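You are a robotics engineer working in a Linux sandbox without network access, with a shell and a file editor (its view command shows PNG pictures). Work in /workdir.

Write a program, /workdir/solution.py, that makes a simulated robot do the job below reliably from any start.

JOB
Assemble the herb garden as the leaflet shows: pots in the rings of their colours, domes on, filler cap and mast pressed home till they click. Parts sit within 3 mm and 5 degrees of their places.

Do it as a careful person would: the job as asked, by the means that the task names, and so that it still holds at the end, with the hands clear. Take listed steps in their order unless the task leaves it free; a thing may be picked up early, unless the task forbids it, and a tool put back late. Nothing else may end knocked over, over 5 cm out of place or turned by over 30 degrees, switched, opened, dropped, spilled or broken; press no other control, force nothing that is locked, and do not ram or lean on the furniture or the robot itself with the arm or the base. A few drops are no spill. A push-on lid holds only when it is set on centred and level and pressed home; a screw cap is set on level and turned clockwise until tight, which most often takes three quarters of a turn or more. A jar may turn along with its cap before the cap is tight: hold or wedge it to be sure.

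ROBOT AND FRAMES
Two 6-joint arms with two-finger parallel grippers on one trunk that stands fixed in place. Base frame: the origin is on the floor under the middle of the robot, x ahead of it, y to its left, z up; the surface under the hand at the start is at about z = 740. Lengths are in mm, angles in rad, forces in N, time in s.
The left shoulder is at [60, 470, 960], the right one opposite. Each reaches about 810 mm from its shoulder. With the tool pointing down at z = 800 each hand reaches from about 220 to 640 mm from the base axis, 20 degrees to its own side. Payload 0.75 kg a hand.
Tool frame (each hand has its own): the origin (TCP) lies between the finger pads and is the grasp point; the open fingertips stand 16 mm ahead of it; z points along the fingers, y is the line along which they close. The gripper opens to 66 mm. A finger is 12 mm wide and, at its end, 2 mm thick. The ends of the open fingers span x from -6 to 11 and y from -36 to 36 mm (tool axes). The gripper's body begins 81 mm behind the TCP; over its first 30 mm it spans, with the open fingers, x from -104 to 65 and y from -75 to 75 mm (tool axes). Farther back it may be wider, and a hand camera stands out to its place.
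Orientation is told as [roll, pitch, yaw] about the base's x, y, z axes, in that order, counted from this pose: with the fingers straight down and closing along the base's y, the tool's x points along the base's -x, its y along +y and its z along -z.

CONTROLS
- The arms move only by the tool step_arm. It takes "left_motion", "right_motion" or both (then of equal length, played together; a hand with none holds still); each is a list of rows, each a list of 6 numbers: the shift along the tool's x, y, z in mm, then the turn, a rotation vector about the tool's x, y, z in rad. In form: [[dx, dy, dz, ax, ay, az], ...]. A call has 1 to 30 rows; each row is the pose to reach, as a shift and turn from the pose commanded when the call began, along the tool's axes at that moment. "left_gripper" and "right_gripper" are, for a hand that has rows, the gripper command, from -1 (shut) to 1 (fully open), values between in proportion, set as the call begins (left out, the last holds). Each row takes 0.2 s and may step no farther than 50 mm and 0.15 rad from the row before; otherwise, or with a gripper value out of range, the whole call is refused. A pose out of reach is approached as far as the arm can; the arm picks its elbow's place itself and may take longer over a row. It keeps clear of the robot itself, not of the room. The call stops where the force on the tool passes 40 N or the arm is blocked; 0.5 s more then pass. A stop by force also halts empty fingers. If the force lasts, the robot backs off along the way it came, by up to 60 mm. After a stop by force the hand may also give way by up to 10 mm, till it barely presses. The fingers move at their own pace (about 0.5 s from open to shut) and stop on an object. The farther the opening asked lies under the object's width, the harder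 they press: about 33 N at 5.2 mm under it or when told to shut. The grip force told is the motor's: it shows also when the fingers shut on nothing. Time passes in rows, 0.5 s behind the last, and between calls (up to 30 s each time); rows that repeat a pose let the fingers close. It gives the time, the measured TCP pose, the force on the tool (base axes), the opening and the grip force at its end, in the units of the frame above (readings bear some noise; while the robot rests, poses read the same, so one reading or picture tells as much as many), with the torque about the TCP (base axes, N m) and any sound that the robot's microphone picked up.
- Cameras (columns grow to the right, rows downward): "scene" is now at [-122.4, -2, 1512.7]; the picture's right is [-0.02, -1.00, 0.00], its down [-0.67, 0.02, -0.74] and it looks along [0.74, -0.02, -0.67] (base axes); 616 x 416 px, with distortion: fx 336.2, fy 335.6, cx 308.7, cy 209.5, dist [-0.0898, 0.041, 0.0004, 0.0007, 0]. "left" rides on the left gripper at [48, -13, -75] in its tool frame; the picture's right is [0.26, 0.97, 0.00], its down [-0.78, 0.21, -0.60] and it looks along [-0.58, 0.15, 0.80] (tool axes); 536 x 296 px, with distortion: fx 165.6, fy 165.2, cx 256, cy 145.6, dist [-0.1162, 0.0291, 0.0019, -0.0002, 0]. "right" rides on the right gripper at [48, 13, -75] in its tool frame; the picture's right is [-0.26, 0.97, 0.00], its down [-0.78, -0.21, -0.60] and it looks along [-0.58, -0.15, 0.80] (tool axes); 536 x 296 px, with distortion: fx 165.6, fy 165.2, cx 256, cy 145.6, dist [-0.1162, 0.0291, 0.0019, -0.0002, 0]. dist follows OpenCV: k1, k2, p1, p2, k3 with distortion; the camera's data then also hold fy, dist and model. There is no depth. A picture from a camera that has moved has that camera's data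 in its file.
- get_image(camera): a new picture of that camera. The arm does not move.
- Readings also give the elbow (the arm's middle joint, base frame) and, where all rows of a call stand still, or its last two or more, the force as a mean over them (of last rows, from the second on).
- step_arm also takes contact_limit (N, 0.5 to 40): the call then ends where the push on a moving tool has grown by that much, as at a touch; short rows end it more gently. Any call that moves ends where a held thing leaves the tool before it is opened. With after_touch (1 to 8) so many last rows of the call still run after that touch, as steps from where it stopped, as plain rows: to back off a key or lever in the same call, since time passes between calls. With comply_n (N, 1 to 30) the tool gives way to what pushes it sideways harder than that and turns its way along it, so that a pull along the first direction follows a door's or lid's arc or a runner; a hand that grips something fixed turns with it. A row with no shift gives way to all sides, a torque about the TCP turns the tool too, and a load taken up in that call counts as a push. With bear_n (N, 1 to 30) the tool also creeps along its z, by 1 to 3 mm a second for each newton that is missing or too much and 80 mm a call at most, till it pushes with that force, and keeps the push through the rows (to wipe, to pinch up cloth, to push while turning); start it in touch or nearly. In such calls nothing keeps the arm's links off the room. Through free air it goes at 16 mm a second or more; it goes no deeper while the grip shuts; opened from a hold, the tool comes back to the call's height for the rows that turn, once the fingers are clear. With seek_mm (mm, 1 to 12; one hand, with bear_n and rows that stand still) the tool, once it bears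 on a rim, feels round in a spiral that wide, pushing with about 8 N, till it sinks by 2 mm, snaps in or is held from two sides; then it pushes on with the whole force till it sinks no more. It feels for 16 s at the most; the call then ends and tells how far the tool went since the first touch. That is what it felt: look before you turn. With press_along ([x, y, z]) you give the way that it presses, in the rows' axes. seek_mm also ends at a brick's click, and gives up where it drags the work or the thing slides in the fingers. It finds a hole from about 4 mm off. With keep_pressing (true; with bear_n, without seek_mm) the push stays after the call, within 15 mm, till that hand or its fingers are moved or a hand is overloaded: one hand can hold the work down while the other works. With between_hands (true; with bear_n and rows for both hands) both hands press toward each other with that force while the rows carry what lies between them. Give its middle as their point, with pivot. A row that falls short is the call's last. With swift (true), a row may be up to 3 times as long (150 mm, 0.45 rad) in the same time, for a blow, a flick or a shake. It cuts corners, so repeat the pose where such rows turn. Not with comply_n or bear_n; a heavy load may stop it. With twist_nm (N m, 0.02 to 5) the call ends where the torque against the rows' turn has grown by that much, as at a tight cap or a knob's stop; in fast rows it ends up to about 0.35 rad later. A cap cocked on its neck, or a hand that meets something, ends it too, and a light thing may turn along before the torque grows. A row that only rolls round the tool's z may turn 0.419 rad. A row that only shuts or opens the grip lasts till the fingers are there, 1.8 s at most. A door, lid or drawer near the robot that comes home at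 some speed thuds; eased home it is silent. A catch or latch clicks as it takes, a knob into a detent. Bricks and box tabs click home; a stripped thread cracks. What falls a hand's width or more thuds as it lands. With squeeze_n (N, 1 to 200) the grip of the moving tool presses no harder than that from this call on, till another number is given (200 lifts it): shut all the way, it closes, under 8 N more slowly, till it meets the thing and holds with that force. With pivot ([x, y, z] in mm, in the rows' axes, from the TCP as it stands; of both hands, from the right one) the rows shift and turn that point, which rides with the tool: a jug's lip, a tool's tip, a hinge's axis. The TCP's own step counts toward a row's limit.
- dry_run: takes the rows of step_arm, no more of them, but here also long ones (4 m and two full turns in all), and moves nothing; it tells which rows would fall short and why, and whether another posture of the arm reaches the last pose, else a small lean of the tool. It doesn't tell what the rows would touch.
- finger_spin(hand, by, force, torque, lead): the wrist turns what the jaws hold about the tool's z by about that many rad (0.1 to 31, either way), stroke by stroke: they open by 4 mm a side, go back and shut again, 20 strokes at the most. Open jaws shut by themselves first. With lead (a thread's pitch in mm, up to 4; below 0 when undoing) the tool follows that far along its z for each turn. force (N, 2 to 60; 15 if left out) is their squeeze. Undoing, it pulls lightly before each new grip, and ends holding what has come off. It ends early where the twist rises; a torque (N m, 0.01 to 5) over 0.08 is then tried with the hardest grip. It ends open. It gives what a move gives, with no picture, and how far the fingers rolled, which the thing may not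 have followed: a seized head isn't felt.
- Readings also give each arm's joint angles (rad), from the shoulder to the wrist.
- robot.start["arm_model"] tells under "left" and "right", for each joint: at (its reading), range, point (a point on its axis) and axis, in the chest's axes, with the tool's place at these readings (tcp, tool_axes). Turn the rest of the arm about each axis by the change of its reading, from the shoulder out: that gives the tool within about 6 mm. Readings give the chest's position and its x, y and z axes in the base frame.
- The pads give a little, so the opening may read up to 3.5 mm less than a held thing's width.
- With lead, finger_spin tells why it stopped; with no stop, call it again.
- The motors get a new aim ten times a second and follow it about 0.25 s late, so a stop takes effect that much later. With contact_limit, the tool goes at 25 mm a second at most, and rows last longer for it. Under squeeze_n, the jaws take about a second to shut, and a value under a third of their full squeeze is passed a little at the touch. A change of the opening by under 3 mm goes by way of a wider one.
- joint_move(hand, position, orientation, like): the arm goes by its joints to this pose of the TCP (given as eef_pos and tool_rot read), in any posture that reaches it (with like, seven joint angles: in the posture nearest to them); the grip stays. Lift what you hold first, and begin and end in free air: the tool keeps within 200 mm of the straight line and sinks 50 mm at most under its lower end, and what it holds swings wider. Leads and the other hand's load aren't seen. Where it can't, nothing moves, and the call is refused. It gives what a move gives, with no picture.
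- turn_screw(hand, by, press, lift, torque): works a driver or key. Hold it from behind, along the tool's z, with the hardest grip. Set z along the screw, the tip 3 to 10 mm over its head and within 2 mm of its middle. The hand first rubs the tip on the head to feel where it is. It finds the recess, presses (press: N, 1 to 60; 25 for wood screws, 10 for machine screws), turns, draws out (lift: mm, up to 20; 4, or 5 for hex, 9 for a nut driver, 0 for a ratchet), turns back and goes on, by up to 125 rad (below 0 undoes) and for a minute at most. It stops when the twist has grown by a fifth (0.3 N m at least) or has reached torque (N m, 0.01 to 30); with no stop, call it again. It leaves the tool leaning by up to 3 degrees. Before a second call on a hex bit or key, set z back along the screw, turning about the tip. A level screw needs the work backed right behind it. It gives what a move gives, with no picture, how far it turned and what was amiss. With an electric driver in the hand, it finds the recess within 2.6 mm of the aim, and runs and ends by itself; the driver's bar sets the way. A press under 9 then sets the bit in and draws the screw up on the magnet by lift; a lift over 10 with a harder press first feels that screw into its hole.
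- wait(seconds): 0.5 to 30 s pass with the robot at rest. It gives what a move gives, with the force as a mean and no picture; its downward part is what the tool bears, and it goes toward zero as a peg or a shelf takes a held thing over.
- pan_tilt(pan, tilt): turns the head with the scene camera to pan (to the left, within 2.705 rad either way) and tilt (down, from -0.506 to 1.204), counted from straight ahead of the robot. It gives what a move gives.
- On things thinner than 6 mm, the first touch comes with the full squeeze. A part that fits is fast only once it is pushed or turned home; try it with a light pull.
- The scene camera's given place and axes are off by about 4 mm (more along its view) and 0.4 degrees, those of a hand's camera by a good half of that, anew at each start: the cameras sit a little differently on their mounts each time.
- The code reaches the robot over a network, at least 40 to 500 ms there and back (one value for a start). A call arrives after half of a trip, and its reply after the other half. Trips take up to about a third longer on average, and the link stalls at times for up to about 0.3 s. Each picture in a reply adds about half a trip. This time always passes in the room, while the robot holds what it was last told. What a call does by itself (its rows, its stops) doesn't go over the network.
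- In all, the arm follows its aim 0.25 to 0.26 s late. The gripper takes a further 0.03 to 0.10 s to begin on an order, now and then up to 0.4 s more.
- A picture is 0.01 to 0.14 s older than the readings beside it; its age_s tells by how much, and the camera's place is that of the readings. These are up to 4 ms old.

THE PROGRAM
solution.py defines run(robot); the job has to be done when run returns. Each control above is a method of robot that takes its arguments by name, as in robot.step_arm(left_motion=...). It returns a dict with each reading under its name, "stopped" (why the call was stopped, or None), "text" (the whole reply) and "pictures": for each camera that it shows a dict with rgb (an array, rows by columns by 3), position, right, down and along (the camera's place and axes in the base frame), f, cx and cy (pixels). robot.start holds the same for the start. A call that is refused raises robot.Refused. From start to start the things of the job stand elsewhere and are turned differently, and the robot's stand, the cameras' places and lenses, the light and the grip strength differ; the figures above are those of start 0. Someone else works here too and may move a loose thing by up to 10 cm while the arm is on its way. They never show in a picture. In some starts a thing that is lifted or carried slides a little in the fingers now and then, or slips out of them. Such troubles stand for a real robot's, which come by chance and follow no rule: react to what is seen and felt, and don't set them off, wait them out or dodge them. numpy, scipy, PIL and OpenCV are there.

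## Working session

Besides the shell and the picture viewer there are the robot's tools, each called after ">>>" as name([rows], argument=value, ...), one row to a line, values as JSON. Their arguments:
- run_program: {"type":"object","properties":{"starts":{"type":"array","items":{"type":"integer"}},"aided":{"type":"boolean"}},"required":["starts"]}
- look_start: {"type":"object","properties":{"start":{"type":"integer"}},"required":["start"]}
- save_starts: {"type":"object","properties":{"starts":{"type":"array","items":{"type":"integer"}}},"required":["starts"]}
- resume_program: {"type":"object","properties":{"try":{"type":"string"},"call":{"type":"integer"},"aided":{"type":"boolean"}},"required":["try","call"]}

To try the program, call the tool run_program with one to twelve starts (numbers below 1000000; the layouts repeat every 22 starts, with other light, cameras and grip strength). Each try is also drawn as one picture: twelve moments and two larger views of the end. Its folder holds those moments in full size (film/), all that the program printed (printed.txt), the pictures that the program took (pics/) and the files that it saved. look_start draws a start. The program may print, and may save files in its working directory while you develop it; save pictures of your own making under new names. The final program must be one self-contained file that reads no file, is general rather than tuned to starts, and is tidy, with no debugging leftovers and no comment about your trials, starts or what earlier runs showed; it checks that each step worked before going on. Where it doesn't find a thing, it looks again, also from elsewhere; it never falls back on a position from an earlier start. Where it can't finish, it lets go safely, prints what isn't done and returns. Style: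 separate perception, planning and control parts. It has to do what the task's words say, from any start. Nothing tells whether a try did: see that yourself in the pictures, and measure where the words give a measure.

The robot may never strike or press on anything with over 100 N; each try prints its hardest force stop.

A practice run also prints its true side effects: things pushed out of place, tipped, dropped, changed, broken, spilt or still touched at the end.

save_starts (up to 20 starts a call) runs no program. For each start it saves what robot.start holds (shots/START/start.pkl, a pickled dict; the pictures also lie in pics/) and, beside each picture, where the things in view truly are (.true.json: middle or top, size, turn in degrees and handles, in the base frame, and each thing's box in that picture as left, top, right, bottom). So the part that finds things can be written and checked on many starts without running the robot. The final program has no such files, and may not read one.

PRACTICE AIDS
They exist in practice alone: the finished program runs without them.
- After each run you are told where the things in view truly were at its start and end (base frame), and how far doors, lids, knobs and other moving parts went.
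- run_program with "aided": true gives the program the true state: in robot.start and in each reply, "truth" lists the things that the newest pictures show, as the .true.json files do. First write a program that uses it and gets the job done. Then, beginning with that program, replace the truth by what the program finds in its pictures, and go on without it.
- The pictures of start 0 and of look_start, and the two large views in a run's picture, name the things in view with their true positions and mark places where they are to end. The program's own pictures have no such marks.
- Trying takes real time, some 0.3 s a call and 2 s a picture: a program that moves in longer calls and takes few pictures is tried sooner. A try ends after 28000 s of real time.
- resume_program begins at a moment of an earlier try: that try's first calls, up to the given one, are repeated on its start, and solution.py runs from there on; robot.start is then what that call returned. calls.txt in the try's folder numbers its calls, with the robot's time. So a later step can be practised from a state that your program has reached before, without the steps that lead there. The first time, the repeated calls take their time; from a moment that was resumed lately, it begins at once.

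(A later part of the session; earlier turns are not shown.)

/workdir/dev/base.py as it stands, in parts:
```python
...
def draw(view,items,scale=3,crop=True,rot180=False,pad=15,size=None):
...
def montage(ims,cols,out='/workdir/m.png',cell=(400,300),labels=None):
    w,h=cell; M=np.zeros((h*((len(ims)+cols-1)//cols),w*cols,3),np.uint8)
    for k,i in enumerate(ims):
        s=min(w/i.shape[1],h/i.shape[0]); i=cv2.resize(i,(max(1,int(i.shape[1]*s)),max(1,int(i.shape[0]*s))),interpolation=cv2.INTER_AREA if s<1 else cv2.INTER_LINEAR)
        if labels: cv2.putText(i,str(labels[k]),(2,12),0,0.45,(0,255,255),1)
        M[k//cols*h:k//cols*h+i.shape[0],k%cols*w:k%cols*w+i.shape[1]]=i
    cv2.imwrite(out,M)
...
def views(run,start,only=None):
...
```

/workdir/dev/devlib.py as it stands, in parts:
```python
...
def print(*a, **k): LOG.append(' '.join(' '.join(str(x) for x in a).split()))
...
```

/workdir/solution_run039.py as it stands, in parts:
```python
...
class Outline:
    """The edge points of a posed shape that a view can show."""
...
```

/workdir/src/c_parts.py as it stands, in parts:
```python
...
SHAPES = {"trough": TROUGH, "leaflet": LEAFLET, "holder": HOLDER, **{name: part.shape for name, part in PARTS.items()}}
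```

```bash
cd /workdir; ls runs/040_start406 | head; for s in 404 406 410; do echo "=== $s"; grep -n -i "dome" runs/040_start$s/log.txt | cut -c1-190 | head -70; done; cat dev/e_slip.py
```

```text
calls.txt
film
film.png
log.pkl
log.txt
pics
printed.txt
solution.py
state_calibration.pkl
state_cap.pkl
=== 404
2:v0 search all missing ['purple dome']
3:v1 search ['purple dome'] missing []
4:cal [array([ 0.36, -0.61, 0.99, -0.97, 0.57, -1.74]), array([ 0.89, -0.39, 0.19, -1.03, 0.89, 3.13])] trough 0.91/399 | trough 0.86/314 | trough 0.80/328 | trough 0.91/337 | trough 0.88/33
109:== green dome: call 307, t=587
110:v132 close_in green dome [ 0.64 -0.19 0.25 -0.3 0.02 0.07] lean 25 green dome 0.87/86 | green dome 0.83/78 | green dome 0.86/90
111:v133 holds green dome opening 46.5 tilt 0.2 slip [ 0.93 -0.18 -0.5 ] 0.2 green dome 0.72/74 | green dome 0.72/73 | green dome 0.70/73 | green dome 0.30/35
113:DROPPED green dome from [ 558.21 -284.46 926.93] [([487.0, -435.0, 761.0], 0), ([511.0, -347.0, 761.0], 180), ([635.0, -424.0, 761.0], 0)]
114:green dome, attempt 1: drop
116:While backing off: the green dome has slipped out of the hand
117:== green dome1: call 327, t=623
118:v135 search ['trough', 'holder', 'green dome'] missing []
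119:v136 search ['green dome'] missing []
120:inspected green dome [ 507.38 -345.07 757.5 ] (507 -345 783) tilt 180 TRUE [([487.0, -435.0, 761.0], 0), ([511.0, -347.0, 761.0], 180), ([635.0, -424.0, 761.0], 0)]
122:green dome, attempt 2: the green dome is not where it was
123:SETBACK green dome 0.70/133 | green dome 0.47/98 | green dome 0.30/58
124:== green dome2: call 344, t=674
125:v140 search ['trough', 'holder', 'green dome'] missing []
126:v141 search ['green dome'] missing []
127:inspected green dome [ 507.43 -345.11 757.5 ] (507 -345 783) tilt 180 TRUE [([487.0, -435.0, 761.0], 0), ([511.0, -347.0, 761.0], 180), ([635.0, -424.0, 761.0], 0)]
129:green dome, attempt 3: the green dome is not where it was
130:SETBACK green dome 0.69/131 | green dome 0.50/102 | green dome 0.28/51
131:== green dome3: call 361, t=725
132:v145 search ['trough', 'holder', 'green dome'] missing []
133:v146 search ['green dome'] missing []
134:inspected green dome [ 506.87 -344.89 757.5 ] (507 -345 783) tilt 180 TRUE [([487.0, -435.0, 761.0], 0), ([511.0, -347.0, 761.0], 180), ([635.0, -424.0, 761.0], 0)]
136:v151 close_in green dome [ 0.68 0.4 0.34 -0.15 0.07 0.24] lean 55 green dome 0.65/127 | green dome 0.58/110 | green dome 0.34/57 | green dome 0.53/89 | green dome 0.53/95
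137:v152 holds green dome opening 45.9 tilt 178.4 slip [ 0.84 -0.02 0.37] 1.7 green dome 0.47/67 | green dome 0.47/72 | green dome 0.49/76
138:v153 holds green dome opening 45.9 tilt 178.3 slip [ 0.06 0. -0.11] 0.1 green dome 0.47/68 | green dome 0.48/68 | green dome 0.48/74
139:put down [('green dome', '(388 -412 764) tilt 90')] lean 33
140:v158 close_in green dome [ 1.29 -0.86 -0.39 0.2 -0.18 -0.02] lean 45 green dome 0.73/100 | green dome 0.73/97 | green dome 0.70/93 | green dome 0.74/97 | green dome 0.73/93
141:v159 holds green dome opening 45.4 tilt 91.6 slip [-1.64 -0.04 -0.66] 1.2 green dome 0.69/88 | green dome 0.70/89 | green dome 0.69/88 | green dome 0.63/79
142:v160 off [ 0.07 1.71 29.41] rot [ 0.66 -0.79 0.08] F [0.6, 1.5, 2.8] trough 0.93/129 | deck 0.90/73 | green dome 0.65/92 | green dome 0.65/91 TRUE [ 1.6 1.73 28.8 ] tilt 1
143:v161 off [ 0.62 -0.22 14.6 ] rot [-0.3 -0.12 -0.17] F [-2.5, -5.7, 1.1] trough 0.96/113 | deck 0.94/81 | green dome 0.48/69 | green dome 0.50/75 TRUE [ 1.81 0.75 14.8 ] tilt 1
144:v162 off [0.46 1.48 0.79] rot [-0.37 0.77 0.16] F [3.1, 7.2, -2.3] trough 0.99/83 | deck 0.93/68 | green dome 0.53/55 | green dome 0.51/54 TRUE [1.4 2.7 0.8] tilt 1
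145:INSERT green dome True
146:v163 off [0.86 1.67 1.24] rot [-0.05 0.08 -0.14] F [2.1, 4.9, -1.9] trough 1.00/77 | deck 0.92/67 | green dome 0.45/45 | green dome 0.50/46 TRUE [1.4 2.7 0.8] tilt 0
147:v164 off [-0.06 0.86 2.76] rot [ 0.42 -0.67 -0.13] F [-0.6, -3.3, 1.6] trough 1.00/79 | deck 0.92/66 | green dome 0.53/51 | green dome 0.53/52 TRUE [0.63 1.52 2.8 ] tilt 1
148:v165 seated [-0.15 0.47 0.39 -0.48 0.16 0. ] trough 0.94/131 | deck 0.98/97 | green dome 0.77/76 | green dome 0.77/76
149:== yellow dome: call 417, t=857
150:v170 close_in yellow dome [-0.92 -0.41 -0.59 -0.14 0.19 0.21] lean 15 green dome 0.83/85 | green dome 0.81/77 | green dome 0.84/77 | green dome 0.83/78
151:v171 holds yellow dome opening 46.0 tilt 0.4 slip [-0.23 -0.17 -0.35] 0.1 green dome 0.84/73
152:v172 off [ 0.07 2.46 29.67] rot [ 0.37 0.3 -0. ] F [0.3, 0.7, 0.5] trough 0.94/133 | deck 0.93/57 | green dome 0.76/78 | green dome 0.76/78 TRUE [ 0.91 2.32 28.8 ] tilt 0
153:v173 off [-0.03 1.51 16.5 ] rot [-0.13 0.36 0.07] F [-0.2, 1.6, 1.8] trough 0.94/125 | deck 0.95/59 | green dome 0.72/76 | green dome 0.72/77 TRUE [ 0.91 2.32 15.8 ] tilt 0
154:v174 off [-0.42 2.12 10.69] rot [-0.02 -0.04 0.13] F [1.5, 0.4, 2.8] trough 0.95/131 | deck 0.94/58 | green dome 0.66/72 | green dome 0.63/72 TRUE [ 0.91 2.32 10.8 ] tilt 1
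155:v175 off [-0.33 2.05 10.9 ] rot [-0.26 -0.22 0.08] F [2.7, 3.8, -1.7] trough 0.94/130 | deck 0.95/59 | green dome 0.65/69 | green dome 0.67/63 TRUE [ 0.91 2.32 10.8 ] tilt 1
156:v176 off [-0.83 0.78 12.21] rot [-0.12 0.15 0.15] F [3.1, 5.4, -1.5] trough 0.94/127 | deck 1.00/61 | green dome 0.61/69 | green dome 0.64/73 TRUE [ 0.14 1.13 11.8 ] tilt 1
157:v177 off [-1.39 2.08 2.33] rot [ 1.37 -0.55 0.49] F [4.2, 6.3, -1.8] trough 0.93/141 | deck 0.98/65 | green dome 0.77/58 | green dome 0.73/55 TRUE [-1.05 1.9 1.8 ] tilt 1
158:INSERT yellow dome True
159:v178 off [-0.77 1.26 1.14] rot [ 0.06 -0.15 -0.01] F [-3.8, -6.7, 0.9] trough 0.95/147 | deck 0.96/67 | green dome 0.83/62 TRUE [-1.05 1.9 0.8 ] tilt 1
160:v179 off [-0.24 0.74 1.54] rot [-0.22 0.11 -0.04] F [2.8, 3.8, -1.7] trough 0.95/147 | deck 0.96/68 | green dome 0.78/59 | green dome 0.79/60 TRUE [0.14 1.13 0.8 ] tilt 1
161:v180 seated [-0.86 1.02 -0.15 0.13 0.53 -0. ] trough 0.96/189 | deck 0.86/92 | green dome 0.88/71
162:== purple dome: call 450, t=917
163:v184 close_in purple dome [ 0.82 -0.42 -0.8 0.22 -0.07 0.09] lean 15 green dome 0.81/82 | green dome 0.81/80 | green dome 0.80/78
164:v185 holds purple dome opening 45.6 tilt 0.5 slip [ 0.82 -0.22 -0.42] 0.2 green dome 0.84/73
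166:DROPPED purple dome from [ 632.47 -418.66 910.5 ] [([383.0, 10.0, 834.0], 0), ([397.0, 75.0, 834.0], 0), ([686.0, -326.0, 761.0], 180)]
167:purple dome, attempt 1: drop
169:While backing off: the purple dome has slipped out of the hand
170:== purple dome1: call 470, t=954
171:v187 search ['trough', 'holder', 'purple dome'] missing ['purple dome']
172:v188 search ['purple dome'] missing ['purple dome']
173:v189 search ['purple dome'] missing []
174:v190 search ['purple dome'] missing []
175:inspected purple dome [ 683.73 -321.15 757.5 ] (684 -321 783) tilt 180 TRUE [([383.0, 10.0, 834.0], 0), ([397.0, 75.0, 834.0], 0), ([686.0, -326.0, 761.0], 180)]
177:v195 close_in purple dome [ 0.94 1.11 -1.25 0.14 0.21 0.1 ] lean 55 green dome 0.69/137 | green dome 0.38/71 | green dome 0.38/68 | green dome 0.37/69 | green dome 0.36/66
178:v196 holds purple dome opening 45.2 tilt 175.9 slip [ 4.7 -0.15 3.55] 3.7 green dome 0.61/82 | green dome 0.63/85 | green dome 0.61/80
179:v197 holds purple dome opening 45.2 tilt 175.4 slip [-0.02 -0.19 0.23] 0.1 green dome 0.57/81 | green dome 0.56/80
180:v198 holds purple dome opening 45.2 tilt 175.5 slip [ 0.09 -0. -0.2 ] 0.1 green dome 0.51/72 | green dome 0.52/76
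181:put down [('purple dome', '(488 -402 764) tilt 90')] lean 32
182:v202 close_in purple dome [-1.05 1.56 0.48 -0.12 0.03 0.16] lean 45 green dome 0.79/106 | green dome 0.77/98 | green dome 0.72/95 | green dome 0.73/97
183:v203 holds purple dome opening 46.1 tilt 89.9 slip [ 0.09 -0.11 -0.53] 0.2 green dome 0.68/87 | green dome 0.68/87 | green dome 0.68/87 | green dome 0.58/72
=== 406
3:cal [array([ 0.01, -0.68, 0.61, 1.73, -1.3 , 1.18]), array([ 0.12, -0.33, 0.48, -1.12, 0. , 0.47])] trough 0.80/324 | trough 0.92/347 | trough 0.77/304 | trough 0.91/392 | trough 0.85/327 
99:== green dome: call 281, t=488
100:v118 close_in green dome [ 1.22 0.02 0.52 -0.35 -0.54 0.04] lean 26 green dome 0.79/78 | green dome 0.82/81 | green dome 0.85/84 | green dome 0.74/72
101:v119 holds green dome opening 46.4 tilt 0.1 slip [ 0.06 -0.12 -0.26] 0.2 green dome 0.77/68 | green dome 0.77/68 | green dome 0.37/38 | green dome 0.41/38
103:DROPPED green dome from [ 541.84 -456. 876.28] [([499.0, -557.0, 761.0], 180), ([635.0, -325.0, 761.0], 0), ([730.0, -373.0, 761.0], 0)]
104:green dome, attempt 1: drop
106:While backing off: the green dome has slipped out of the hand
107:== green dome1: call 303, t=518
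108:v121 search ['trough', 'holder', 'green dome'] missing []
109:v122 search ['green dome'] missing []
110:inspected green dome [ 496.46 -560.06 757.5 ] (496 -560 783) tilt 180 TRUE [([499.0, -557.0, 761.0], 180), ([635.0, -325.0, 761.0], 0), ([730.0, -373.0, 761.0], 0)]
112:green dome, attempt 2: the green dome is not where it was
113:SETBACK green dome 0.66/119 | green dome 0.50/89 | green dome 0.34/47 | green dome 0.30/38
114:== green dome2: call 322, t=564
115:v127 search ['trough', 'holder', 'green dome'] missing []
116:v128 search ['green dome'] missing []
117:inspected green dome [ 496.71 -560.04 757.5 ] (497 -560 783) tilt 180 TRUE [([499.0, -557.0, 761.0], 180), ([635.0, -325.0, 761.0], 0), ([730.0, -373.0, 761.0], 0)]
119:green dome, attempt 3: the green dome is not where it was
120:SETBACK green dome 0.72/136 | green dome 0.57/102 | green dome 0.34/80 | green dome 0.31/45
121:== green dome3: call 341, t=610
122:v133 search ['trough', 'holder', 'green dome'] missing []
123:v134 search ['green dome'] missing []
124:inspected green dome [ 496.68 -559.69 757.5 ] (497 -560 783) tilt 180 TRUE [([499.0, -557.0, 761.0], 180), ([635.0, -325.0, 761.0], 0), ([730.0, -373.0, 761.0], 0)]
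126:green dome, attempt 4: the green dome is not where it was
127:SETBACK green dome 0.70/137 | green dome 0.55/99 | green dome 0.28/43
128:== green dome4: call 358, t=654
129:v138 search ['trough', 'holder', 'green dome'] missing []
130:v139 search ['green dome'] missing []
131:inspected green dome [ 496.51 -559.78 757.5 ] (497 -560 783) tilt 180 TRUE [([499.0, -557.0, 761.0], 180), ([635.0, -325.0, 761.0], 0), ([730.0, -373.0, 761.0], 0)]
133:green dome, attempt 5: the green dome is not where it was
134:SETBACK green dome 0.74/137 | green dome 0.48/88 | green dome 0.25/79
135:== green dome5: call 375, t=699
136:v143 search ['trough', 'holder', 'green dome'] missing []
137:v144 search ['green dome'] missing []
138:inspected green dome [ 496.59 -560.02 757.5 ] (497 -560 783) tilt 180 TRUE [([499.0, -557.0, 761.0], 180), ([635.0, -325.0, 761.0], 0), ([730.0, -373.0, 761.0], 0)]
140:green dome, attempt 6: the green dome is not where it was
141:SETBACK green dome 0.74/135 | green dome 0.52/90 | green dome 0.27/61
142:== yellow dome: call 392, t=744
143:v151 close_in yellow dome [-0.76 -0.6 -0.88 0.23 0.31 0.05] lean 25 green dome 0.78/78 | green dome 0.79/77 | green dome 0.76/76
144:v152 holds yellow dome opening 46.1 tilt 0.9 slip [ 0.87 -0.11 -0.87] 0.3 green dome 0.73/67 | green dome 0.73/68 | green dome 0.54/51 | green dome 0.20/22
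145:v153 off [-0.5 2.29 27.43] rot [-0.25 0.41 -0.06] F [0.9, 0.2, 1.8] trough 0.93/130 | deck 1.00/63 | green dome 0.74/81 | green dome 0.74/81 TRUE [-0.21 1.43 26.8 ] tilt 1
146:v154 off [-0.2 0.17 17.64] rot [ 0.01 -0.05 -0.06] F [1.3, 0.7, 2.1] trough 0.93/126 | deck 0.96/55 | green dome 0.72/80 | green dome 0.72/79 TRUE [ 0.41 -0.47 16.8 ] tilt 1
147:v155 off [-0.2 -0.05 12.37] rot [-0.12 -0.05 -0.11] F [0.9, 1.5, 2.0] trough 0.93/124 | deck 1.00/59 | green dome 0.79/86 | green dome 0.79/86 TRUE [ 0.41 -0.47 11.8 ] tilt 1
148:v156 off [-0.5 0.27 1.2 ] rot [ 1.06 -0.45 -0.04] F [3.7, 5.1, -0.7] trough 0.93/123 | deck 1.00/57 | green dome 0.79/61 | green dome 0.78/60 TRUE [ 0.41 -0.47 0.8 ] tilt 1
149:INSERT yellow dome True
150:v157 seated [-1.12 0.29 0.21 0.05 0.89 -0. ] trough 0.93/198 | deck 0.96/95 | green dome 0.74/61 | green dome 0.80/60
151:== purple dome: call 415, t=786
152:v161 close_in purple dome [ 0.15 -1.12 -0.24 -0.18 -0.26 -0.19] lean 35 green dome 0.78/81 | green dome 0.75/79 | green dome 0.68/76
153:v162 holds purple dome opening 45.6 tilt 0.4 slip [ 0.04 -0.05 -0.59] 0.1 green dome 0.50/60 | green dome 0.50/62 | green dome 0.50/62 | green dome 0.15/9
154:v163 off [-0.4 1.77 30.4 ] rot [0.04 0.74 0.17] F [-3.4, -3.5, 0.1] trough 0.94/162 | deck 0.98/58 | green dome 0.70/87 | green dome 0.71/89 TRUE [ 0.19 0.92 29.8 ] tilt 0
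155:v164 off [ 2.22 -1.42 17.37] rot [-0.29 0.08 0.37] F [0.6, 1.6, 1.4] trough 0.94/160 | deck 0.89/57 | green dome 0.65/81 | green dome 0.66/82 TRUE [ 2.38 -2.57 16.8 ] tilt 1
156:v165 off [-0.21 -2.35 12.07] rot [-0.06 0.1 0.25] F [-1.1, -1.2, 0.3] trough 0.94/152 | deck 0.90/55 | green dome 0.66/85 | green dome 0.66/85 TRUE [ 0.48 -3.19 11.8 ] tilt 1
157:v166 off [-1.02 -1.43 12.31] rot [ 0.14 -0.06 0.1 ] F [-2.4, -2.5, 0.6] trough 0.95/156 | deck 0.87/53 | green dome 0.64/86 | green dome 0.64/86 TRUE [-0.78 -2.55 11.8 ] tilt 1
158:v167 off [-0.57 -1.24 12.04] rot [-0.09 -0.14 0.18] F [-2.1, -1.7, -0.9] trough 0.94/153 | deck 0.87/54 | green dome 0.67/88 | green dome 0.66/88 TRUE [ 0.17 -2.24 11.8 ] tilt 1
159:v168 off [ 1.08 -0.71 1.02] rot [-0.03 -0.3 -0.24] F [3.9, 4.4, -2.2] trough 0.93/126 | deck 0.98/59 | green dome 0.78/72 | green dome 0.78/72 TRUE [ 1.12 -1.93 0.8 ] tilt 1
160:INSERT purple dome True
161:v169 off [ 0.43 -0.98 1.77] rot [ 0.15 -0.17 -0.25] F [-2.8, -2.6, 0.7] trough 0.93/127 | deck 0.98/58 | green dome 0.80/73 | green dome 0.78/71 TRUE [ 1.12 -1.93 1.8 ] tilt 1
162:v170 off [ 0.15 -1.2 1.97] rot [-0.19 -0.37 0.29] F [-3.6, -4.3, 1.8] trough 0.92/129 | deck 1.00/59 | green dome 0.78/71 | green dome 0.78/71 TRUE [ 1.12 -1.93 1.8 ] tilt 1
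163:v171 off [-0.91 -1.3 2.1 ] rot [0.07 0.11 0.2 ] F [-3.1, -1.4, 1.1] trough 0.93/137 | deck 0.98/59 | green dome 0.78/71 | green dome 0.78/71 TRUE [ 0.17 -2.24 1.8 ] tilt 0
164:v172 off [-0.11 -0.48 0.6 ] rot [ 0.36 0.17 -0.51] F [1.3, -0.1, 10.1] trough 0.92/122 | deck 0.98/61 | green dome 0.79/72 | green dome 0.80/72 TRUE [ 0.81 -0.98 -0.2 ] tilt 0
165:v173 seated [-0.27 -0.38 0.71 -0.4 0.65 0. ] trough 0.94/228 | deck 0.93/106 | green dome 0.93/77
226:failed: ['green dome', 'mast']
227:{'float': 'TRUE [0.45 0.36 0. ] tilt 0', 'deck': 'TRUE [ 1.12 -1.12 0. ] tilt 0', 'cap': 'TRUE [ 0.63 -0.46 0.2 ] tilt 0', 'green pot': 'TRUE [-0. 0.03 -0.5 ] tilt 0', 'yellow pot': 'TRU
=== 410
3:cal [array([ 0.65, -0.25, -0.07, 1.05, -0.93, 0.98]), array([ 0.37, -0.32, 0.6 , -2.85, 1.47, 5.05])] trough 0.84/350 | trough 0.79/282 | trough 0.73/284 | trough 0.89/352 | trough 0.85/34
126:== green dome: call 337, t=611
127:v137 close_in green dome [ 1.06 0.08 0.7 -0.01 -0.22 0.09] lean 25 green dome 0.79/78 | green dome 0.86/84 | green dome 0.71/71
128:v138 holds green dome opening 46.2 tilt 0.3 slip [ 0.01 -0.19 -0.87] 0.3 green dome 0.62/59 | green dome 0.62/59 | green dome 0.29/30 | green dome 0.50/57
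130:DROPPED green dome from [ 544.53 -345.4 895.09] [([499.0, -443.0, 761.0], 0), ([645.0, -335.0, 761.0], 0), ([451.0, -341.0, 761.0], 180)]
131:green dome, attempt 1: drop
133:While backing off: the green dome has slipped out of the hand
134:== green dome1: call 357, t=644
135:v140 search ['trough', 'holder', 'green dome'] missing []
136:v141 search ['green dome'] missing []
137:inspected green dome [ 442.24 -347.12 757.5 ] (442 -347 783) tilt 180 TRUE [([499.0, -443.0, 761.0], 0), ([645.0, -335.0, 761.0], 0), ([451.0, -341.0, 761.0], 180)]
139:green dome, attempt 2: the green dome is not where it was
140:SETBACK green dome 0.74/139 | green dome 0.59/110 | green dome 0.38/76 | green dome 0.29/52
141:== green dome2: call 376, t=700
142:v146 search ['trough', 'holder', 'green dome'] missing []
143:v147 search ['green dome'] missing []
144:inspected green dome [ 442.3 -347.52 757.5 ] (442 -348 783) tilt 180 TRUE [([499.0, -443.0, 761.0], 0), ([645.0, -335.0, 761.0], 0), ([451.0, -341.0, 761.0], 180)]
146:green dome, attempt 3: the green dome is not where it was
147:SETBACK green dome 0.73/134 | green dome 0.56/106 | green dome 0.37/69 | green dome 0.30/61
148:== green dome3: call 395, t=754
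149:v152 search ['trough', 'holder', 'green dome'] missing []
150:v153 search ['green dome'] missing []
151:inspected green dome [ 442.54 -347.54 757.5 ] (443 -348 783) tilt 180 TRUE [([499.0, -443.0, 761.0], 0), ([645.0, -335.0, 761.0], 0), ([451.0, -341.0, 761.0], 180)]
153:green dome, attempt 4: the green dome is not where it was
154:SETBACK green dome 0.76/142 | green dome 0.61/114 | green dome 0.36/62 | green dome 0.24/57
155:== green dome4: call 414, t=808
156:v158 search ['trough', 'holder', 'green dome'] missing []
157:v159 search ['green dome'] missing []
158:inspected green dome [ 442.35 -347.78 757.5 ] (442 -348 783) tilt 180 TRUE [([499.0, -443.0, 761.0], 0), ([645.0, -335.0, 761.0], 0), ([451.0, -341.0, 761.0], 180)]
160:green dome, attempt 5: the green dome is not where it was
161:SETBACK green dome 0.74/136 | green dome 0.59/105 | green dome 0.29/47
162:== green dome5: call 431, t=861
163:v163 search ['trough', 'holder', 'green dome'] missing []
164:v164 search ['green dome'] missing []
165:inspected green dome [ 442.09 -347.49 757.5 ] (442 -347 783) tilt 180 TRUE [([499.0, -443.0, 761.0], 0), ([645.0, -335.0, 761.0], 0), ([451.0, -341.0, 761.0], 180)]
167:v169 close_in green dome [ 0.06 -0.12 0.38 -0.15 -0.08 0.02] lean 55 green dome 0.73/135 | green dome 0.64/116 | green dome 0.37/61 | green dome 0.34/56 | green dome 0.34/90
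168:v170 holds green dome opening 45.6 tilt 175.4 slip [-0.21 -0.07 0.96] 4.2 green dome 0.48/72 | green dome 0.49/72 | green dome 0.46/70
169:v171 holds green dome opening 45.6 tilt 175.3 slip [-0.11 -0.12 0.19] 0.2 green dome 0.48/72 | green dome 0.50/72 | green dome 0.48/73
170:put down [('green dome', '(388 -412 764) tilt 90')] lean 31
171:v176 close_in green dome [ 1.08 0.22 1.72 -0.01 0.09 -0.05] lean 45 green dome 0.81/111 | green dome 0.79/102 | green dome 0.70/89 | green dome 0.72/94 | green dome 0.69/89
172:v177 holds green dome opening 45.2 tilt 89.4 slip [-0.52 -0.22 0.32] 0.4 green dome 0.73/89 | green dome 0.73/89 | green dome 0.72/88 | green dome 0.64/78
173:v178 off [ 0.13 0.9 29.25] rot [-0.15 0.12 -0.29] F [0.9, 0.2, 1.4] trough 0.93/121 | deck 0.88/23 | green dome 0.67/85 | green dome 0.66/81 TRUE [ 0.31 -0.92 28.8 ] tilt 1
174:v179 off [-0.63 0.59 17.98] rot [-0.08 0.01 -0.04] F [0.1, 0.7, 2.2] trough 0.94/119 | deck 0.89/33 | green dome 0.66/86 | green dome 0.68/89 TRUE [-0.64 -1.23 17.8 ] tilt 1
175:v180 off [-0.61 0.55 11.84] rot [ 0. -0.21 -0.11] F [-0.4, 1.0, 1.9] trough 0.90/109 | deck 0.97/36 | green dome 0.59/75 | green dome 0.59/76 TRUE [-0.64 -1.23 11.8 ] tilt 1
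176:v181 off [0.47 1.13 1.28] rot [ 0.4 -0.18 0.35] F [2.0, 6.1, -0.3] trough 0.90/93 | deck 0.91/32 | green dome 0.63/58 | green dome 0.63/58 TRUE [-0.31 0.98 0.8 ] tilt 1
177:INSERT green dome True
178:v182 off [-0.22 1.54 1.13] rot [-0.04 0.16 0.13] F [-1.8, -6.1, 0.9] trough 0.92/94 | deck 0.97/33 | green dome 0.61/56 | green dome 0.62/57 TRUE [-0.31 0.98 0.8 ] tilt 1
179:v183 off [-0.31 1.59 1.13] rot [-0.06 0.03 0.1 ] F [0.2, -0.4, 2.0] trough 0.92/93 | deck 0.94/31 | green dome 0.58/53 | green dome 0.58/53 TRUE [-0.31 0.98 0.8 ] tilt 1
180:v184 off [0.06 1.19 1.04] rot [-0.04 -0.23 -0.04] F [2.3, 3.4, 1.2] trough 0.91/91 | deck 0.92/35 | green dome 0.58/54 | green dome 0.58/54 TRUE [-0.31 0.98 0.8 ] tilt 1
181:v185 off [0.08 0.41 1.05] rot [-0.15 0.07 0.03] F [1.7, 4.5, -1.3] trough 0.91/93 | deck 0.92/33 | green dome 0.62/58 | green dome 0.61/57 TRUE [-0. 0.03 0.8 ] tilt 1
182:v186 seated [-0.33 0.85 0.43 -0.27 -0.07 -0. ] trough 0.93/130 | deck 0.89/41 | green dome 0.75/70 | green dome 0.74/69
183:== yellow dome: call 493, t=990
184:v190 close_in yellow dome [ 1.71 0.15 0.23 0.17 -0.2 -0.14] lean 15 green dome 0.81/82 | green dome 0.80/73 | green dome 0.81/71
185:v191 holds yellow dome opening 46.0 tilt 0.3 slip [ 0.18 -0.15 -0.34] 0.3 green dome 0.88/78
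187:DROPPED yellow dome from [ 493.48 -448.99 876.49] [([415.0, -612.0, 761.0], 0), ([645.0, -335.0, 761.0], 0), ([407.0, 77.0, 834.0], 0)]
188:yellow dome, attempt 1: drop
190:While backing off: the yellow dome has slipped out of the hand
191:== yellow dome1: call 513, t=1020
192:v193 search ['trough', 'holder', 'yellow dome'] missing []
193:v194 search ['yellow dome'] missing []
194:inspected yellow dome [ 404.18 -615.46 765.5 ] (404 -615 740) tilt 0 TRUE [([415.0, -612.0, 761.0], 0), ([645.0, -335.0, 761.0], 0), ([407.0, 77.0, 834.0], 0)]
195:v197 close_in yellow dome [ 1.64 -0.01 0.54 -0.3 0.12 -0.05] lean 15 green dome 0.83/79 | green dome 0.86/79 | green dome 0.73/66
196:v198 holds yellow dome opening 46.4 tilt 0.4 slip [ 1.4 -0.24 -1.76] 0.3 green dome 0.89/82
197:v199 off [ 1.67 -0.88 28.84] rot [-0.44 0.27 0.18] F [1.7, 1.0, 1.3] trough 0.94/123 | deck 0.97/64 | green dome 0.77/73 | green dome 0.74/72 TRUE [ 1.97 -2.07 28.8 ] tilt 1
198:v200 off [ 0.85 -0.24 16.98] rot [-0.48 0.31 -0.13] F [0.6, 1.0, 1.1] trough 0.94/129 | deck 0.99/67 | green dome 0.77/76 | green dome 0.76/76 TRUE [ 0.71 -1.42 16.8 ] tilt 1
199:v201 off [ 1.98 -0.1 8.62] rot [-0.14 -0.14 -0.01] F [1.6, 2.1, 0.6] trough 0.94/135 | deck 0.95/60 | green dome 0.81/76 TRUE [ 1.67 -1.12 7.8 ] tilt 1
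200:v202 off [ 1.02 0.02 12.96] rot [-0.13 -0.18 -0.11] F [-4.1, -5.8, -0.5] trough 0.94/134 | deck 0.95/41 | green dome 0.86/87 TRUE [ 0.71 -1.42 12.8 ] tilt 1
201:v203 off [0.33 2.27 0.8 ] rot [ 0.95 -0.25 -0.44] F [4.9, 6.2, 1.1] trough 0.93/140 | deck 0.88/43 | green dome 0.95/71 TRUE [1.05 0.79 0.8 ] tilt 0
202:INSERT yellow dome True
203:v204 off [1.18 0.87 3.06] rot [ 0.1 -0.23 0.19] F [-3.0, -4.6, 0.4] trough 0.94/142 | deck 0.92/68 | green dome 0.89/67 TRUE [ 1.36 -0.16 2.8 ] tilt 1
_carry = Job.carry_over
DROPPED = set(); RNG = [None]
CHANCE = {'float': .5, 'deck': .2, 'cap': .6, 'green pot': .3, 'yellow pot': .3, 'purple pot': .3, 'green dome': .4, 'yellow dome': .4, 'purple dome': .4, 'mast': .7, 'lamp': .7}
def carry_over(self, arm):
    name = arm.cargo
    if RNG[0] is None:
        RNG[0] = np.random.default_rng(int(self.link.start['left_eef_pos'][0] * 10) + int(self.link.start['pictures']['scene']['rgb'].sum())); FORCE[0] = RNG[0].uniform() < 0.35
    if name not in DROPPED:
        DROPPED.add(name); u, f, r = RNG[0].uniform(), RNG[0].uniform(0.05, 0.45), RNG[0].normal(size=3)
        if u < CHANCE[name]:
            part, seat = PARTS[name], self.layout.seat(name)
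            held = arm.held @ inv(best_turn(part, seat, arm.held, self.body.room(arm))[1])
            goal = drawn_in(arm.side, lifted(seat, part.entry + HOVER + 25) @ inv(held), REACH - 10)
            path = route(arm.side, arm.q, goal, self.body.room(arm), arm.opening, apply(arm.held, part.shape.hull_points()))
            if path:
                n = max(1, int(len(path) * f)); arm.run(path[:n])
                try: arm.glide(nudged(arm.tool, np.r_[0, 0, 0, r * 0.15]))
                except Setback: pass
                arm.grip(66); arm.grip(0); self.body.scene()
                print('DROPPED', name, 'from', arm.tool[:3, 3], _truth(self, name))
                raise Setback('drop')
    return _carry(self, arm)
Job.carry_over = carry_over
def recover(self, regrip):
    print('SETBACK', fits(), '' if sys.exc_info()[0] is Setback else traceback.format_exc()[-600:]); _recover(self, regrip)
Job.recover = recover
def assemble(self):
    for arm in self.arms.values(): arm.park()
    bad = []
    for title, step in self.steps():
        if 'dome' in title and title.replace('dome', 'pot') in bad: continue
        name = title.replace('pressing ', '')
        if name in bad or name in PARTS and PARTS[name].base in bad: continue
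        if not self.attempt(title, step):
            bad.append(title)
            if title == 'calibration': break
    print('failed:', bad)
Job.assemble = assemble
FORCE = [False]; FORCED = set()
_ng = Regrasp.next_grip
def next_grip(self, lies):
    force = FORCE[0] and id(self.part) not in FORCED; FORCED.add(id(self.part))
    if force: SKEWS.reverse()
    r = _ng(self, lies)
    if force: SKEWS.reverse()
    if r: print('REGRIP', 'forced' * force, 'skew', rotvec((inv(r[1]) @ r[0])[:3, :3]) / DEG, 'at', apply(r[1], PINCH), 'lean in part %.0f' % (np.arccos(-r[1][2, 2]) / DEG))
    return r
Regrasp.next_grip = next_grip
```

```bash
cd /workdir; cat src/e_survey.py; cat dev/base.py; cat dev/vf.py
```

```text
# Colours as log(red / green), log(blue / green) and log brightness, counted from the shaded table's; and their spreads.
COLOURS = {
    "table": ((0.0, 0.0, 0.0), (0.07, 0.07, 0.35)),
    "sunlit": ((0.08, 0.02, 0.45), (0.06, 0.07, 0.25)),
    "pale": ((0.24, 0.09, 0.45), (0.06, 0.09, 0.25)),
    "wood": ((0.36, -0.1, 0.3), (0.06, 0.09, 0.25)),
    "black": ((0.17, 0.15, -0.95), (0.12, 0.12, 0.4)),
    "green": ((-0.43, -0.42, -0.7), (0.16, 0.2, 0.4)),
    "yellow": ((0.39, -0.97, -0.2), (0.12, 0.25, 0.4)),
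    "purple": ((0.54, 0.71, -0.6), (0.18, 0.22, 0.4)),
    "blue": ((-0.35, 0.62, -0.15), (0.2, 0.2, 0.4)),
    "orange": ((0.56, -0.38, 0.1), (0.12, 0.14, 0.3)),
}


class Overview:
    """Searches the whole table in one view, by the colours of the things' marks and then by their edges."""

    CELL = 3
    BORDER = 90
    XS = np.arange(200, 910, 2 * CELL)
    YS = np.arange(-620, 621, 2 * CELL)

    def __init__(self, view):
        self.view = view
        log = np.log(view.rgb + 12)
        pixels = view.project(lattice(self.XS[15:-20:3], self.YS[25:-25:3], (TABLE_Z,)))
        samples = view.sample(log, pixels[view.is_open(pixels)][None])[0]
        greenness = samples[:, 1] - samples[:, 0]
        log -= np.median(samples[greenness >= np.median(greenness)], axis=0)
        features = np.dstack([log[..., 0] - log[..., 1], log[..., 2] - log[..., 1], log.mean(2)])
        likeness = {name: np.exp(-0.5 * (((features - middle) / spread) ** 2).sum(2))
                    for name, (middle, spread) in COLOURS.items()}
        self.maps = {name: value / (sum(likeness.values()) + 0.02) for name, value in likeness.items()}
        self.maps["table"] += self.maps["sunlit"]
        width = int(30 * view.focal[0] / (1.4 * (view.eye[2] - TABLE_Z))) | 1
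        self.maps["glint"] = (cv2.morphologyEx(log[..., 0], cv2.MORPH_TOPHAT, np.ones((width, width))) / 0.3).clip(0, 1)
        self.unknown = view.blocked.astype(np.uint8)
        self.plans = {}

    def cover(self, shape, T):
        """Take a thing's pixels out of the search."""
        self.view.screens.append((shape, T))
        for solid in shape.solids:
            corners = np.rint(self.view.project(apply(T, solid.points))).astype(np.int32)
            cv2.fillConvexPoly(self.unknown, cv2.convexHull(corners), 1)
        self.plans.clear()

    def plan(self, colour, z):
        """How well the picture shows the colour over each cell of the level plane at height z."""
        if (colour, z) not in self.plans:
            xs, ys = (axis[0] + self.CELL * np.arange(-self.BORDER, 2 * len(axis) + self.BORDER)
                      for axis in (self.XS, self.YS))
            pixels = self.view.project(np.dstack([*np.meshgrid(xs, ys, indexing="ij"), np.full((len(xs), len(ys)), z)]))
            known = np.where(self.unknown, 0.15, self.maps[colour]).astype(np.float32)
            self.plans[colour, z] = np.where(self.view.is_open(pixels), self.view.sample(known, pixels), 0.15)
        return self.plans[colour, z]

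    def scores(self, shape, rest):
        """How well the marks fit, up to 1, when the shape rests like that at each place on the table."""
        total = 0.0
        for colour, weight, points in shape.marks:
            for x, y, z in apply(rest, points):
                i, j = self.BORDER + round(x / self.CELL), self.BORDER + round(y / self.CELL)
                plan = self.plan(colour, 2 * round(z / 2))
                total = total + weight / len(points) * plan[i:i + 2 * len(self.XS):2, j:j + 2 * len(self.YS):2]
        return total / sum(max(weight, 0) for _, weight, _ in shape.marks)

    def find(self, shape, tilt, yaws, least):
        """The fits of the shape resting at that tilt whose edges have at least that support, the likeliest first."""
        rest = shape.resting(tilt)
        rests = [upright(0, 0, 0, yaw * DEG) @ rest for yaw in yaws]
        scores = np.array([self.scores(shape, rest) for rest in rests])
        merits = {}
        for _ in range(24 if tilt else 12):
            k, i, j = np.unravel_index(scores.argmax(), scores.shape)
            if scores[k, i, j] < max(0.4, max(merits.values(), default=0) - (1.1 if tilt else 0.95)):
                break
            guess = shifted(rests[k], (self.XS[i], self.YS[j], 0))
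            fit = locate([self.view], shape, Fit(guess, slack_of(6, 0.1, 0.1, 5)))
            if fit.support > least and fit.count > 15:
                fit.T, merits[fit] = slid(guess, fit.T), scores[k, i, j] + fit.support
            scores[np.abs(np.subtract(yaws, yaws[k])) < 13, max(i - 4, 0):i + 5, max(j - 4, 0):j + 5] = -1
        return sorted(merits, key=merits.get, reverse=True)

    def find_thing(self, name, may_have_fallen):
        """The pose of the thing, or None. Of the ways to rest that fit well, the one that explains most counts."""
        shape, (yaws, least) = SHAPES[name], SEARCHES[name]
        fits = self.find(shape, 0, yaws, min(least, 0.58) if may_have_fallen else least)[:1]
        for tilt in filter(None, PARTS[name].tilts if may_have_fallen else ()):
            fits += self.find(shape, tilt, yaws if tilt == 180 else range(0, 360, 15 if len(yaws) == 1 else 6), 0.58)
        if not fits:
            return None
        best = max(fits, key=lambda fit: fit.support)
        is_close = norm(best.T[:3, 3] - self.view.eye) < 400
        return max((fit for fit in fits if fit.support > best.support - (0.14 if is_close else 0.05)), key=Fit.weight).T


# The things that stand on the table, the plainest first: their possible yaws, and the support that they need.
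SEARCHES = {
    "trough": (range(-150, -29, 5), 0.42),
    "deck": (range(0, 360, 6), 0.6),
    **{colour + " pot": ((0,), 0.55) for colour in RING_XY},
    "float": ((0,), 0.6),
    "cap": ((0,), 0.65),
    "holder": (range(0, 90, 15), 0.6),
    "lamp": (range(0, 360, 6), 0.6),
    "leaflet": (range(-130, -49, 5), 0.3),
    "mast": (range(0, 90, 15), 0.7),
    **{colour + " dome": ((0,), 0.72) for colour in RING_XY},
}


def seems_moved(layout, view, screens, name):
    """Whether the view should show the thing at its noted place and does not."""
    T, view.screens = layout.where[name], layout.things(name) + screens
    fit = refine([view], SHAPES[name], T, Fit(T, slack_of(4, 0.1, 0.1, 2)), (3, 2, 1.5))
    shift = twist_between(T, fit.T)
    in_sight = len(Outline(view, SHAPES[name], T)) > 30
    return in_sight and (fit.support < 0.42 or norm(shift[:3]) + 100 * norm(shift[3:]) > 14)


def mast_in_holder(layout, view):
    """The pose of the mast if the view shows it standing in its holder, or None."""
    if "holder" not in layout.where:
        return None
    fit = locate([view], MAST, Fit(lifted(layout.where["holder"], 8), slack_of(3, 0.1, 0.7, 1)))
    return levelled(fit.T, TABLE_Z + 8) if fit.support > 0.65 else None


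def search(layout, view, screens, names):
    """Look for the named things all over the table; gives those that the view does not show."""
    view.screens = []
    overview, missing = Overview(view), []
    for shape, T in screens + layout.things(*names, *(layout.fitted if "trough" in names else [])):
        overview.cover(shape, T)
    for name in (name for name in SEARCHES if name in names):
        T = mast_in_holder(layout, view) if name == "mast" else None
        if T is None and (name != "mast" or name in layout.handled):
            T = overview.find_thing(name, name in layout.handled)
        if T is None:
            missing.append(name)
            continue
        layout.put(name, T)
        for thing in [name] + (layout.fitted if name == "trough" else []):
            overview.cover(SHAPES[thing], layout.where[thing])
    return missing
import sys,glob,pickle,json
for f in sorted(glob.glob('/workdir/src/[a-y]_*.py')): exec(compile(open(f).read(),f,'exec'))
np.set_printoptions(precision=2,suppress=True,linewidth=200)
def draw(view,items,scale=3,crop=True,rot180=False,pad=15,size=None):
    im=cv2.resize(view.rgb.astype(np.uint8),None,fx=scale,fy=scale,interpolation=cv2.INTER_CUBIC)[:,:,::-1].copy()
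    allp=[]
    for shape,T in items:
        o=Outline(view,shape,T)
        if not len(o): continue
        d,c=o.match(1.5)
        for p,dd,cc in zip(o.pixels,d,c):
            cv2.circle(im,tuple(np.rint((p+0.5)*scale-0.5).astype(int)),1,(0,255,0) if cc>0.15 and abs(dd)<0.9 else (0,0,255),-1)
        allp.append(o.pixels)
    if crop and allp:
        a=np.vstack(allp); lo=((a.min(0)-pad).clip(0)*scale).astype(int); hi=((a.max(0)+pad)*scale).astype(int)
        im=im[lo[1]:hi[1],lo[0]:hi[0]]
    if rot180: im=im[::-1,::-1].copy()
    return im
def montage(ims,cols,out='/workdir/m.png',cell=(400,300),labels=None):
    w,h=cell; M=np.zeros((h*((len(ims)+cols-1)//cols),w*cols,3),np.uint8)
    for k,i in enumerate(ims):
        s=min(w/i.shape[1],h/i.shape[0]); i=cv2.resize(i,(max(1,int(i.shape[1]*s)),max(1,int(i.shape[0]*s))),interpolation=cv2.INTER_AREA if s<1 else cv2.INTER_LINEAR)
        if labels: cv2.putText(i,str(labels[k]),(2,12),0,0.45,(0,255,255),1)
        M[k//cols*h:k//cols*h+i.shape[0],k%cols*w:k%cols*w+i.shape[1]]=i
    cv2.imwrite(out,M)
def wrap(angle, period=2 * np.pi): return (angle + period / 2) % period - period / 2
R0=np.diag([-1.,1,-1])
def rotm(rpy): return Rotation.from_euler('xyz',rpy).as_matrix()@R0
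_cams={}
def handcam(start,h):
    if (start,h) not in _cams:
        d=pickle.load(open(f'/workdir/shots/{start}/start.pkl','rb'))
        _cams[start,h]=HandCamera(d['pictures'][h],pose(d[h+'_eef_pos'],rotm(d[h+'_tool_rot'])),d[h+'_opening'])
    return _cams[start,h]
def load(run,start=''):
    p=glob.glob(f'/workdir/runs/{run:03d}_start{start}'+('' if start!='' else '*'))[0]; start=int(p.split('start')[1]); out=[]
    for e in pickle.load(open(p+'/log.pkl','rb')):
        c=handcam(start,e['hand']); v=c.view(e['pic'],c.read_tool(e['pic']),e['read'][e['hand']+'_opening']); v.e=e; v.start=start; out.append(v)
    return out
def things(start):
    T={}
    for c in ['scene','left','right']:
        for t in json.load(open(f'/workdir/shots/{start}/pics/000_{c}.true.json'))['things']: T[(t['name'],tuple(t['centre']))]=t
    return list(T.values())
OFF={'herb trough':(0,-18.5),'grow lamp':(0,39.5)}
def tpose(t):
    T=upright(t['centre'][0],t['centre'][1],t['foot_top_z'][0],t['yaw']*DEG)
    return T@pose((*OFF.get(t['name'],(0,0)),0))
def true(start,name,i=0): return tpose([t for t in things(start) if t['name']==name][i])
NAMES = {'herb trough': 'trough', 'pot deck': 'deck', 'grow lamp': 'lamp', 'lamp mast': 'mast', 'mast holder': 'holder', 'float gauge': 'float', 'filler cap': 'cap', 'basil pot': 'green pot', 'thyme pot': 'yellow pot', 'sage pot': 'purple pot', 'seedling dome': 'dome'}
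def tposes(truth):
    out={}; k=0
    for t in truth or []:
        n=NAMES.get(t['name'])
        if n is None: continue
        if n=='dome': n=list(RING_XY)[k]+' dome'; k+=1
        out[n]=tpose(t)
    return out
def deg(t): return np.r_[t[:3],t[3:]/DEG]
def views(run,start,only=None):
    L=pickle.load(open(f'/workdir/runs/{run:03d}_start{start}/log.pkl','rb')); out=[]; cams={}
    for k,e in enumerate(L['views']):
        if only is not None and k not in only: out.append(None); continue
        if e['hand']=='scene': v=View(e['pic'])
        else:
            h=e['hand']
            if h not in cams:
                c=HandCamera.__new__(HandCamera); c.mount=e['mount']; w=View(e['pic'],pose(rotation=rot(X*np.pi))); c.size=w.rgb.shape[1::-1]
                px=np.stack(np.meshgrid(*(np.arange(0.5,n,2) for n in c.size)),-1); c.rays=apply(c.mount@w.camera,w.on_plane(px,-200)); c.masks={}; cams[h]=c
            v=cams[h].view(e['pic'],e['tool'],e['opening'])
        v.e=e; v.tag=e['tag']; v.hand=e['hand']; v.W=tposes(e['truth']); v.start=start; out.append(v)
    return out
def crop(v,p,r,scale=4):
    c=v.project(np.array(p,float)); k=max(8,int(r*v.focal[0]/norm(v.eye-p))); x,y=np.rint(c).astype(int)
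    im=np.pad(v.rgb.astype(np.uint8),((400,400),(400,400),(0,0)))[np.clip(y,-200,500)+400-k:np.clip(y,-200,500)+400+k,np.clip(x,-200,700)+400-k:np.clip(x,-200,700)+400+k,::-1]
    im=cv2.resize(im,None,fx=scale,fy=scale,interpolation=cv2.INTER_CUBIC)
    return im if v.hand=='scene' else im[::-1,::-1].copy()
def state(run,start,step):
    d=pickle.load(open(f'/workdir/runs/{run:03d}_start{start}/state_{step.replace(" ","_")}.pkl','rb')); job=Job.__new__(Job); b=job.body=Body.__new__(Body); job.layout=b.layout=Layout(); job.layout.__dict__.update(d['layout']); job.arms=b.arms={}; b.__dict__.update(d.get('body',{}))
    for s in d['arms']:
        a=job.arms[s]=Arm.__new__(Arm); a.__dict__.update(d['arms'][s])
    return job
def pic(run,start,name):
    p=f'/workdir/runs/{run:03d}_start{start}/pics/{name}'; d=json.load(open(p+'.json')); d['rgb']=cv2.imread(p+'.png')[:,:,::-1].copy(); return d
# vf.py run start idx... [crop-part] : draws the last fit of each thing in those views
from base import *
run,start=int(sys.argv[1]),int(sys.argv[2]); V=views(run,start); ims=[];lab=[]
idx=[int(a) for a in sys.argv[3:] if a.lstrip('-').isdigit()]; opt=[a for a in sys.argv[3:] if not a.lstrip('-').isdigit()]
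for i in idx:
    v=V[i]; last={}
    for n,T,s,c,p in v.e.get('fits',[]): last[n]=T
    items=[(SHAPES[n],T) for n,T in last.items() if not opt or opt[0]=='all' or n in opt[0].split(',')]
    ims.append(draw(v,items,scale=5,rot180=False,crop=bool(opt) and opt[0]!='all')); lab.append(f'{i} {v.hand}')
    if 'raw' in opt:
        o=[Outline(v,s,T).pixels for s,T in items]; a=np.vstack(o); lo=((a.min(0)-15).clip(0)*5).astype(int); hi=((a.max(0)+15)*5).astype(int)
        ims.append(cv2.resize((255*(v.rgb/255)**0.6).astype(np.uint8),None,fx=5,fy=5,interpolation=cv2.INTER_CUBIC)[lo[1]:hi[1],lo[0]:hi[0],::-1].copy()); lab.append('raw')
n=len(ims); cols=1 if n==1 else 2 if n<=6 else 3 if n<=9 else 4
montage(ims,cols,cell=(1600//cols,int(1600//cols*0.62)),labels=lab)
```

```bash
cd /workdir/dev; cat > t1.py <<'E'
from base import *
idx=[123,124,125,126]
V=views(40,406,only=idx); ims=[];lab=[]
for i in idx:
    v=V[i]; last={}
    for n,T,s,c,p in v.e.get('fits',[]): last[n]=(T,s,c)
    items=[(SHAPES[n],T) for n,(T,s,c) in last.items()]
    print(i,[(n,T[:3,3],s,c) for n,(T,s,c) in last.items()])
    ims.append(draw(v,items,scale=5)); lab.append(str(i))
    o=[Outline(v,s,T).pixels for s,T in items]; a=np.vstack(o); lo=((a.min(0)-15).clip(0)*5).astype(int); hi=((a.max(0)+15)*5).astype(int)
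    ims.append(cv2.resize(v.rgb.astype(np.uint8),None,fx=5,fy=5,interpolation=cv2.INTER_CUBIC)[lo[1]:hi[1],lo[0]:hi[0],::-1].copy()); lab.append('raw')
montage(ims,4,cell=(400,330),labels=lab)
E
python t1.py; grep -n -i -B2 -A28 "^def dome\|^DOME\|def band" ../src/c_parts.py | head -120
```

```text
123 [('green dome', array([ 495.67, -560.13,  784.18]), 0.6595245228867791, 119)]
124 [('green dome', array([ 497.69, -559.52,  783.87]), 0.501874247716294, 89)]
125 [('green dome', array([ 496.47, -560.78,  786.28]), 0.335051814308512, 47)]
126 [('green dome', array([ 493.91, -560.56,  787.1 ]), 0.29695088013133736, 38)]
121-
122-
123:def dome_shape():
124-    shape = Shape(2.0)
125-    shape.circle(8.7, 43, "bright", weight=1.5)
126-    shape.circle(8.7, 39.3, "bright")
127-    shape.band([(24, 8), (24, 10.7), (22, 8)], "bright")
128-    shape.circle(22.6, 0, "any", weight=0.3)
129-    shape.solids += [lathe([(23.5, 8), (23.5, 26), (8, 39)]), lathe([(8.7, 39.3), (8.7, 43)])]
130-    shape.mark("glint", 1, hoop(3, 42))
131-    shape.mark("glint", 1, hoop(23, 9))
132-    shape.mark("glint", -1, hoop(31, 9))
133-    shape.mark("table", 0.5, hoop(46, 20))
134-    return shape
135-
136-
137-def mast_shape():
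138-    shape = Shape(3.0)
139-    shape.block((-7.9, 7.9), (-7.9, 7.9), (0, TENON_Z), "any", weight=0.7, ridged=True)
140-    shape.creases = [crease for crease in shape.creases if crease[0][:, 2].any()]  # the foot looks like the socket
141-    shape.block((-6.05, 6.05), (-6.05, 6.05), (TENON_Z - 2, 230), "dark", rounding=1.3, weight=2)
142-    shape.rectangle((-6.05, 6.05), (-6.05, 6.05), TENON_Z + 0.1, "dark", weight=3)
143-    along = np.linspace(10, 220, 8)
144-    shape.mark("table", -1, lattice((0,), (0,), along))
145-    shape.mark("table", 1, lattice((-22, 22), (0,), along))
146-    shape.mark("black", 0.3, (0, 0, 215))
147-    return shape
148-
149-
150-def holder_shape():
151-    shape = Shape(4.0)
--
205-CAP = cap_shape()
206-FLOAT = float_shape()
207:DOME = dome_shape()
208-MAST = mast_shape()
209-HOLDER = holder_shape()
210-LEAFLET = leaflet_shape()
211-LAMP = lamp_shape()
212-
213-PINCH = np.array([3.0, 0, 9.0])
214-FINGERTIP = np.array([8.0, 0, 15.6])
215-
216-
217-def grips_at(point, leans, heading=0.0):
218-    """Tool poses that pinch at the point, one for each lean (degrees), the best first."""
219-    return [leaning(point, heading, lean * DEG) @ pose(-PINCH) for lean in leans]
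220-
221-
222-def both_rolls(point, leans, heading=0.0):
223-    """Those grips, and the same with the hand rolled over."""
224-    return grips_at(point, leans, heading) + grips_at(point, np.negative(leans), heading + np.pi)
225-
226-
227-class Part:
228-    """How a part is held and where it goes.
229-
230-    It looks the same after a turn by 1 / folds, sits at `seat` on its base,
231-    first meets the base when it is `entry` above that seat, and is lined up `clear` above that.
232-    Where it hides its seat from the hand that holds it, the other hand watches: `watch` gives
233-    the point to look at, and the headings and leans (degrees) of the viewpoints, all counted from the seat.
234-    A tight part without a lead-in goes in corner first: `corner` gives that corner's
235-    x and y, and how far above the seat it meets the hole. A `loose` part has to be centred by hand.
```

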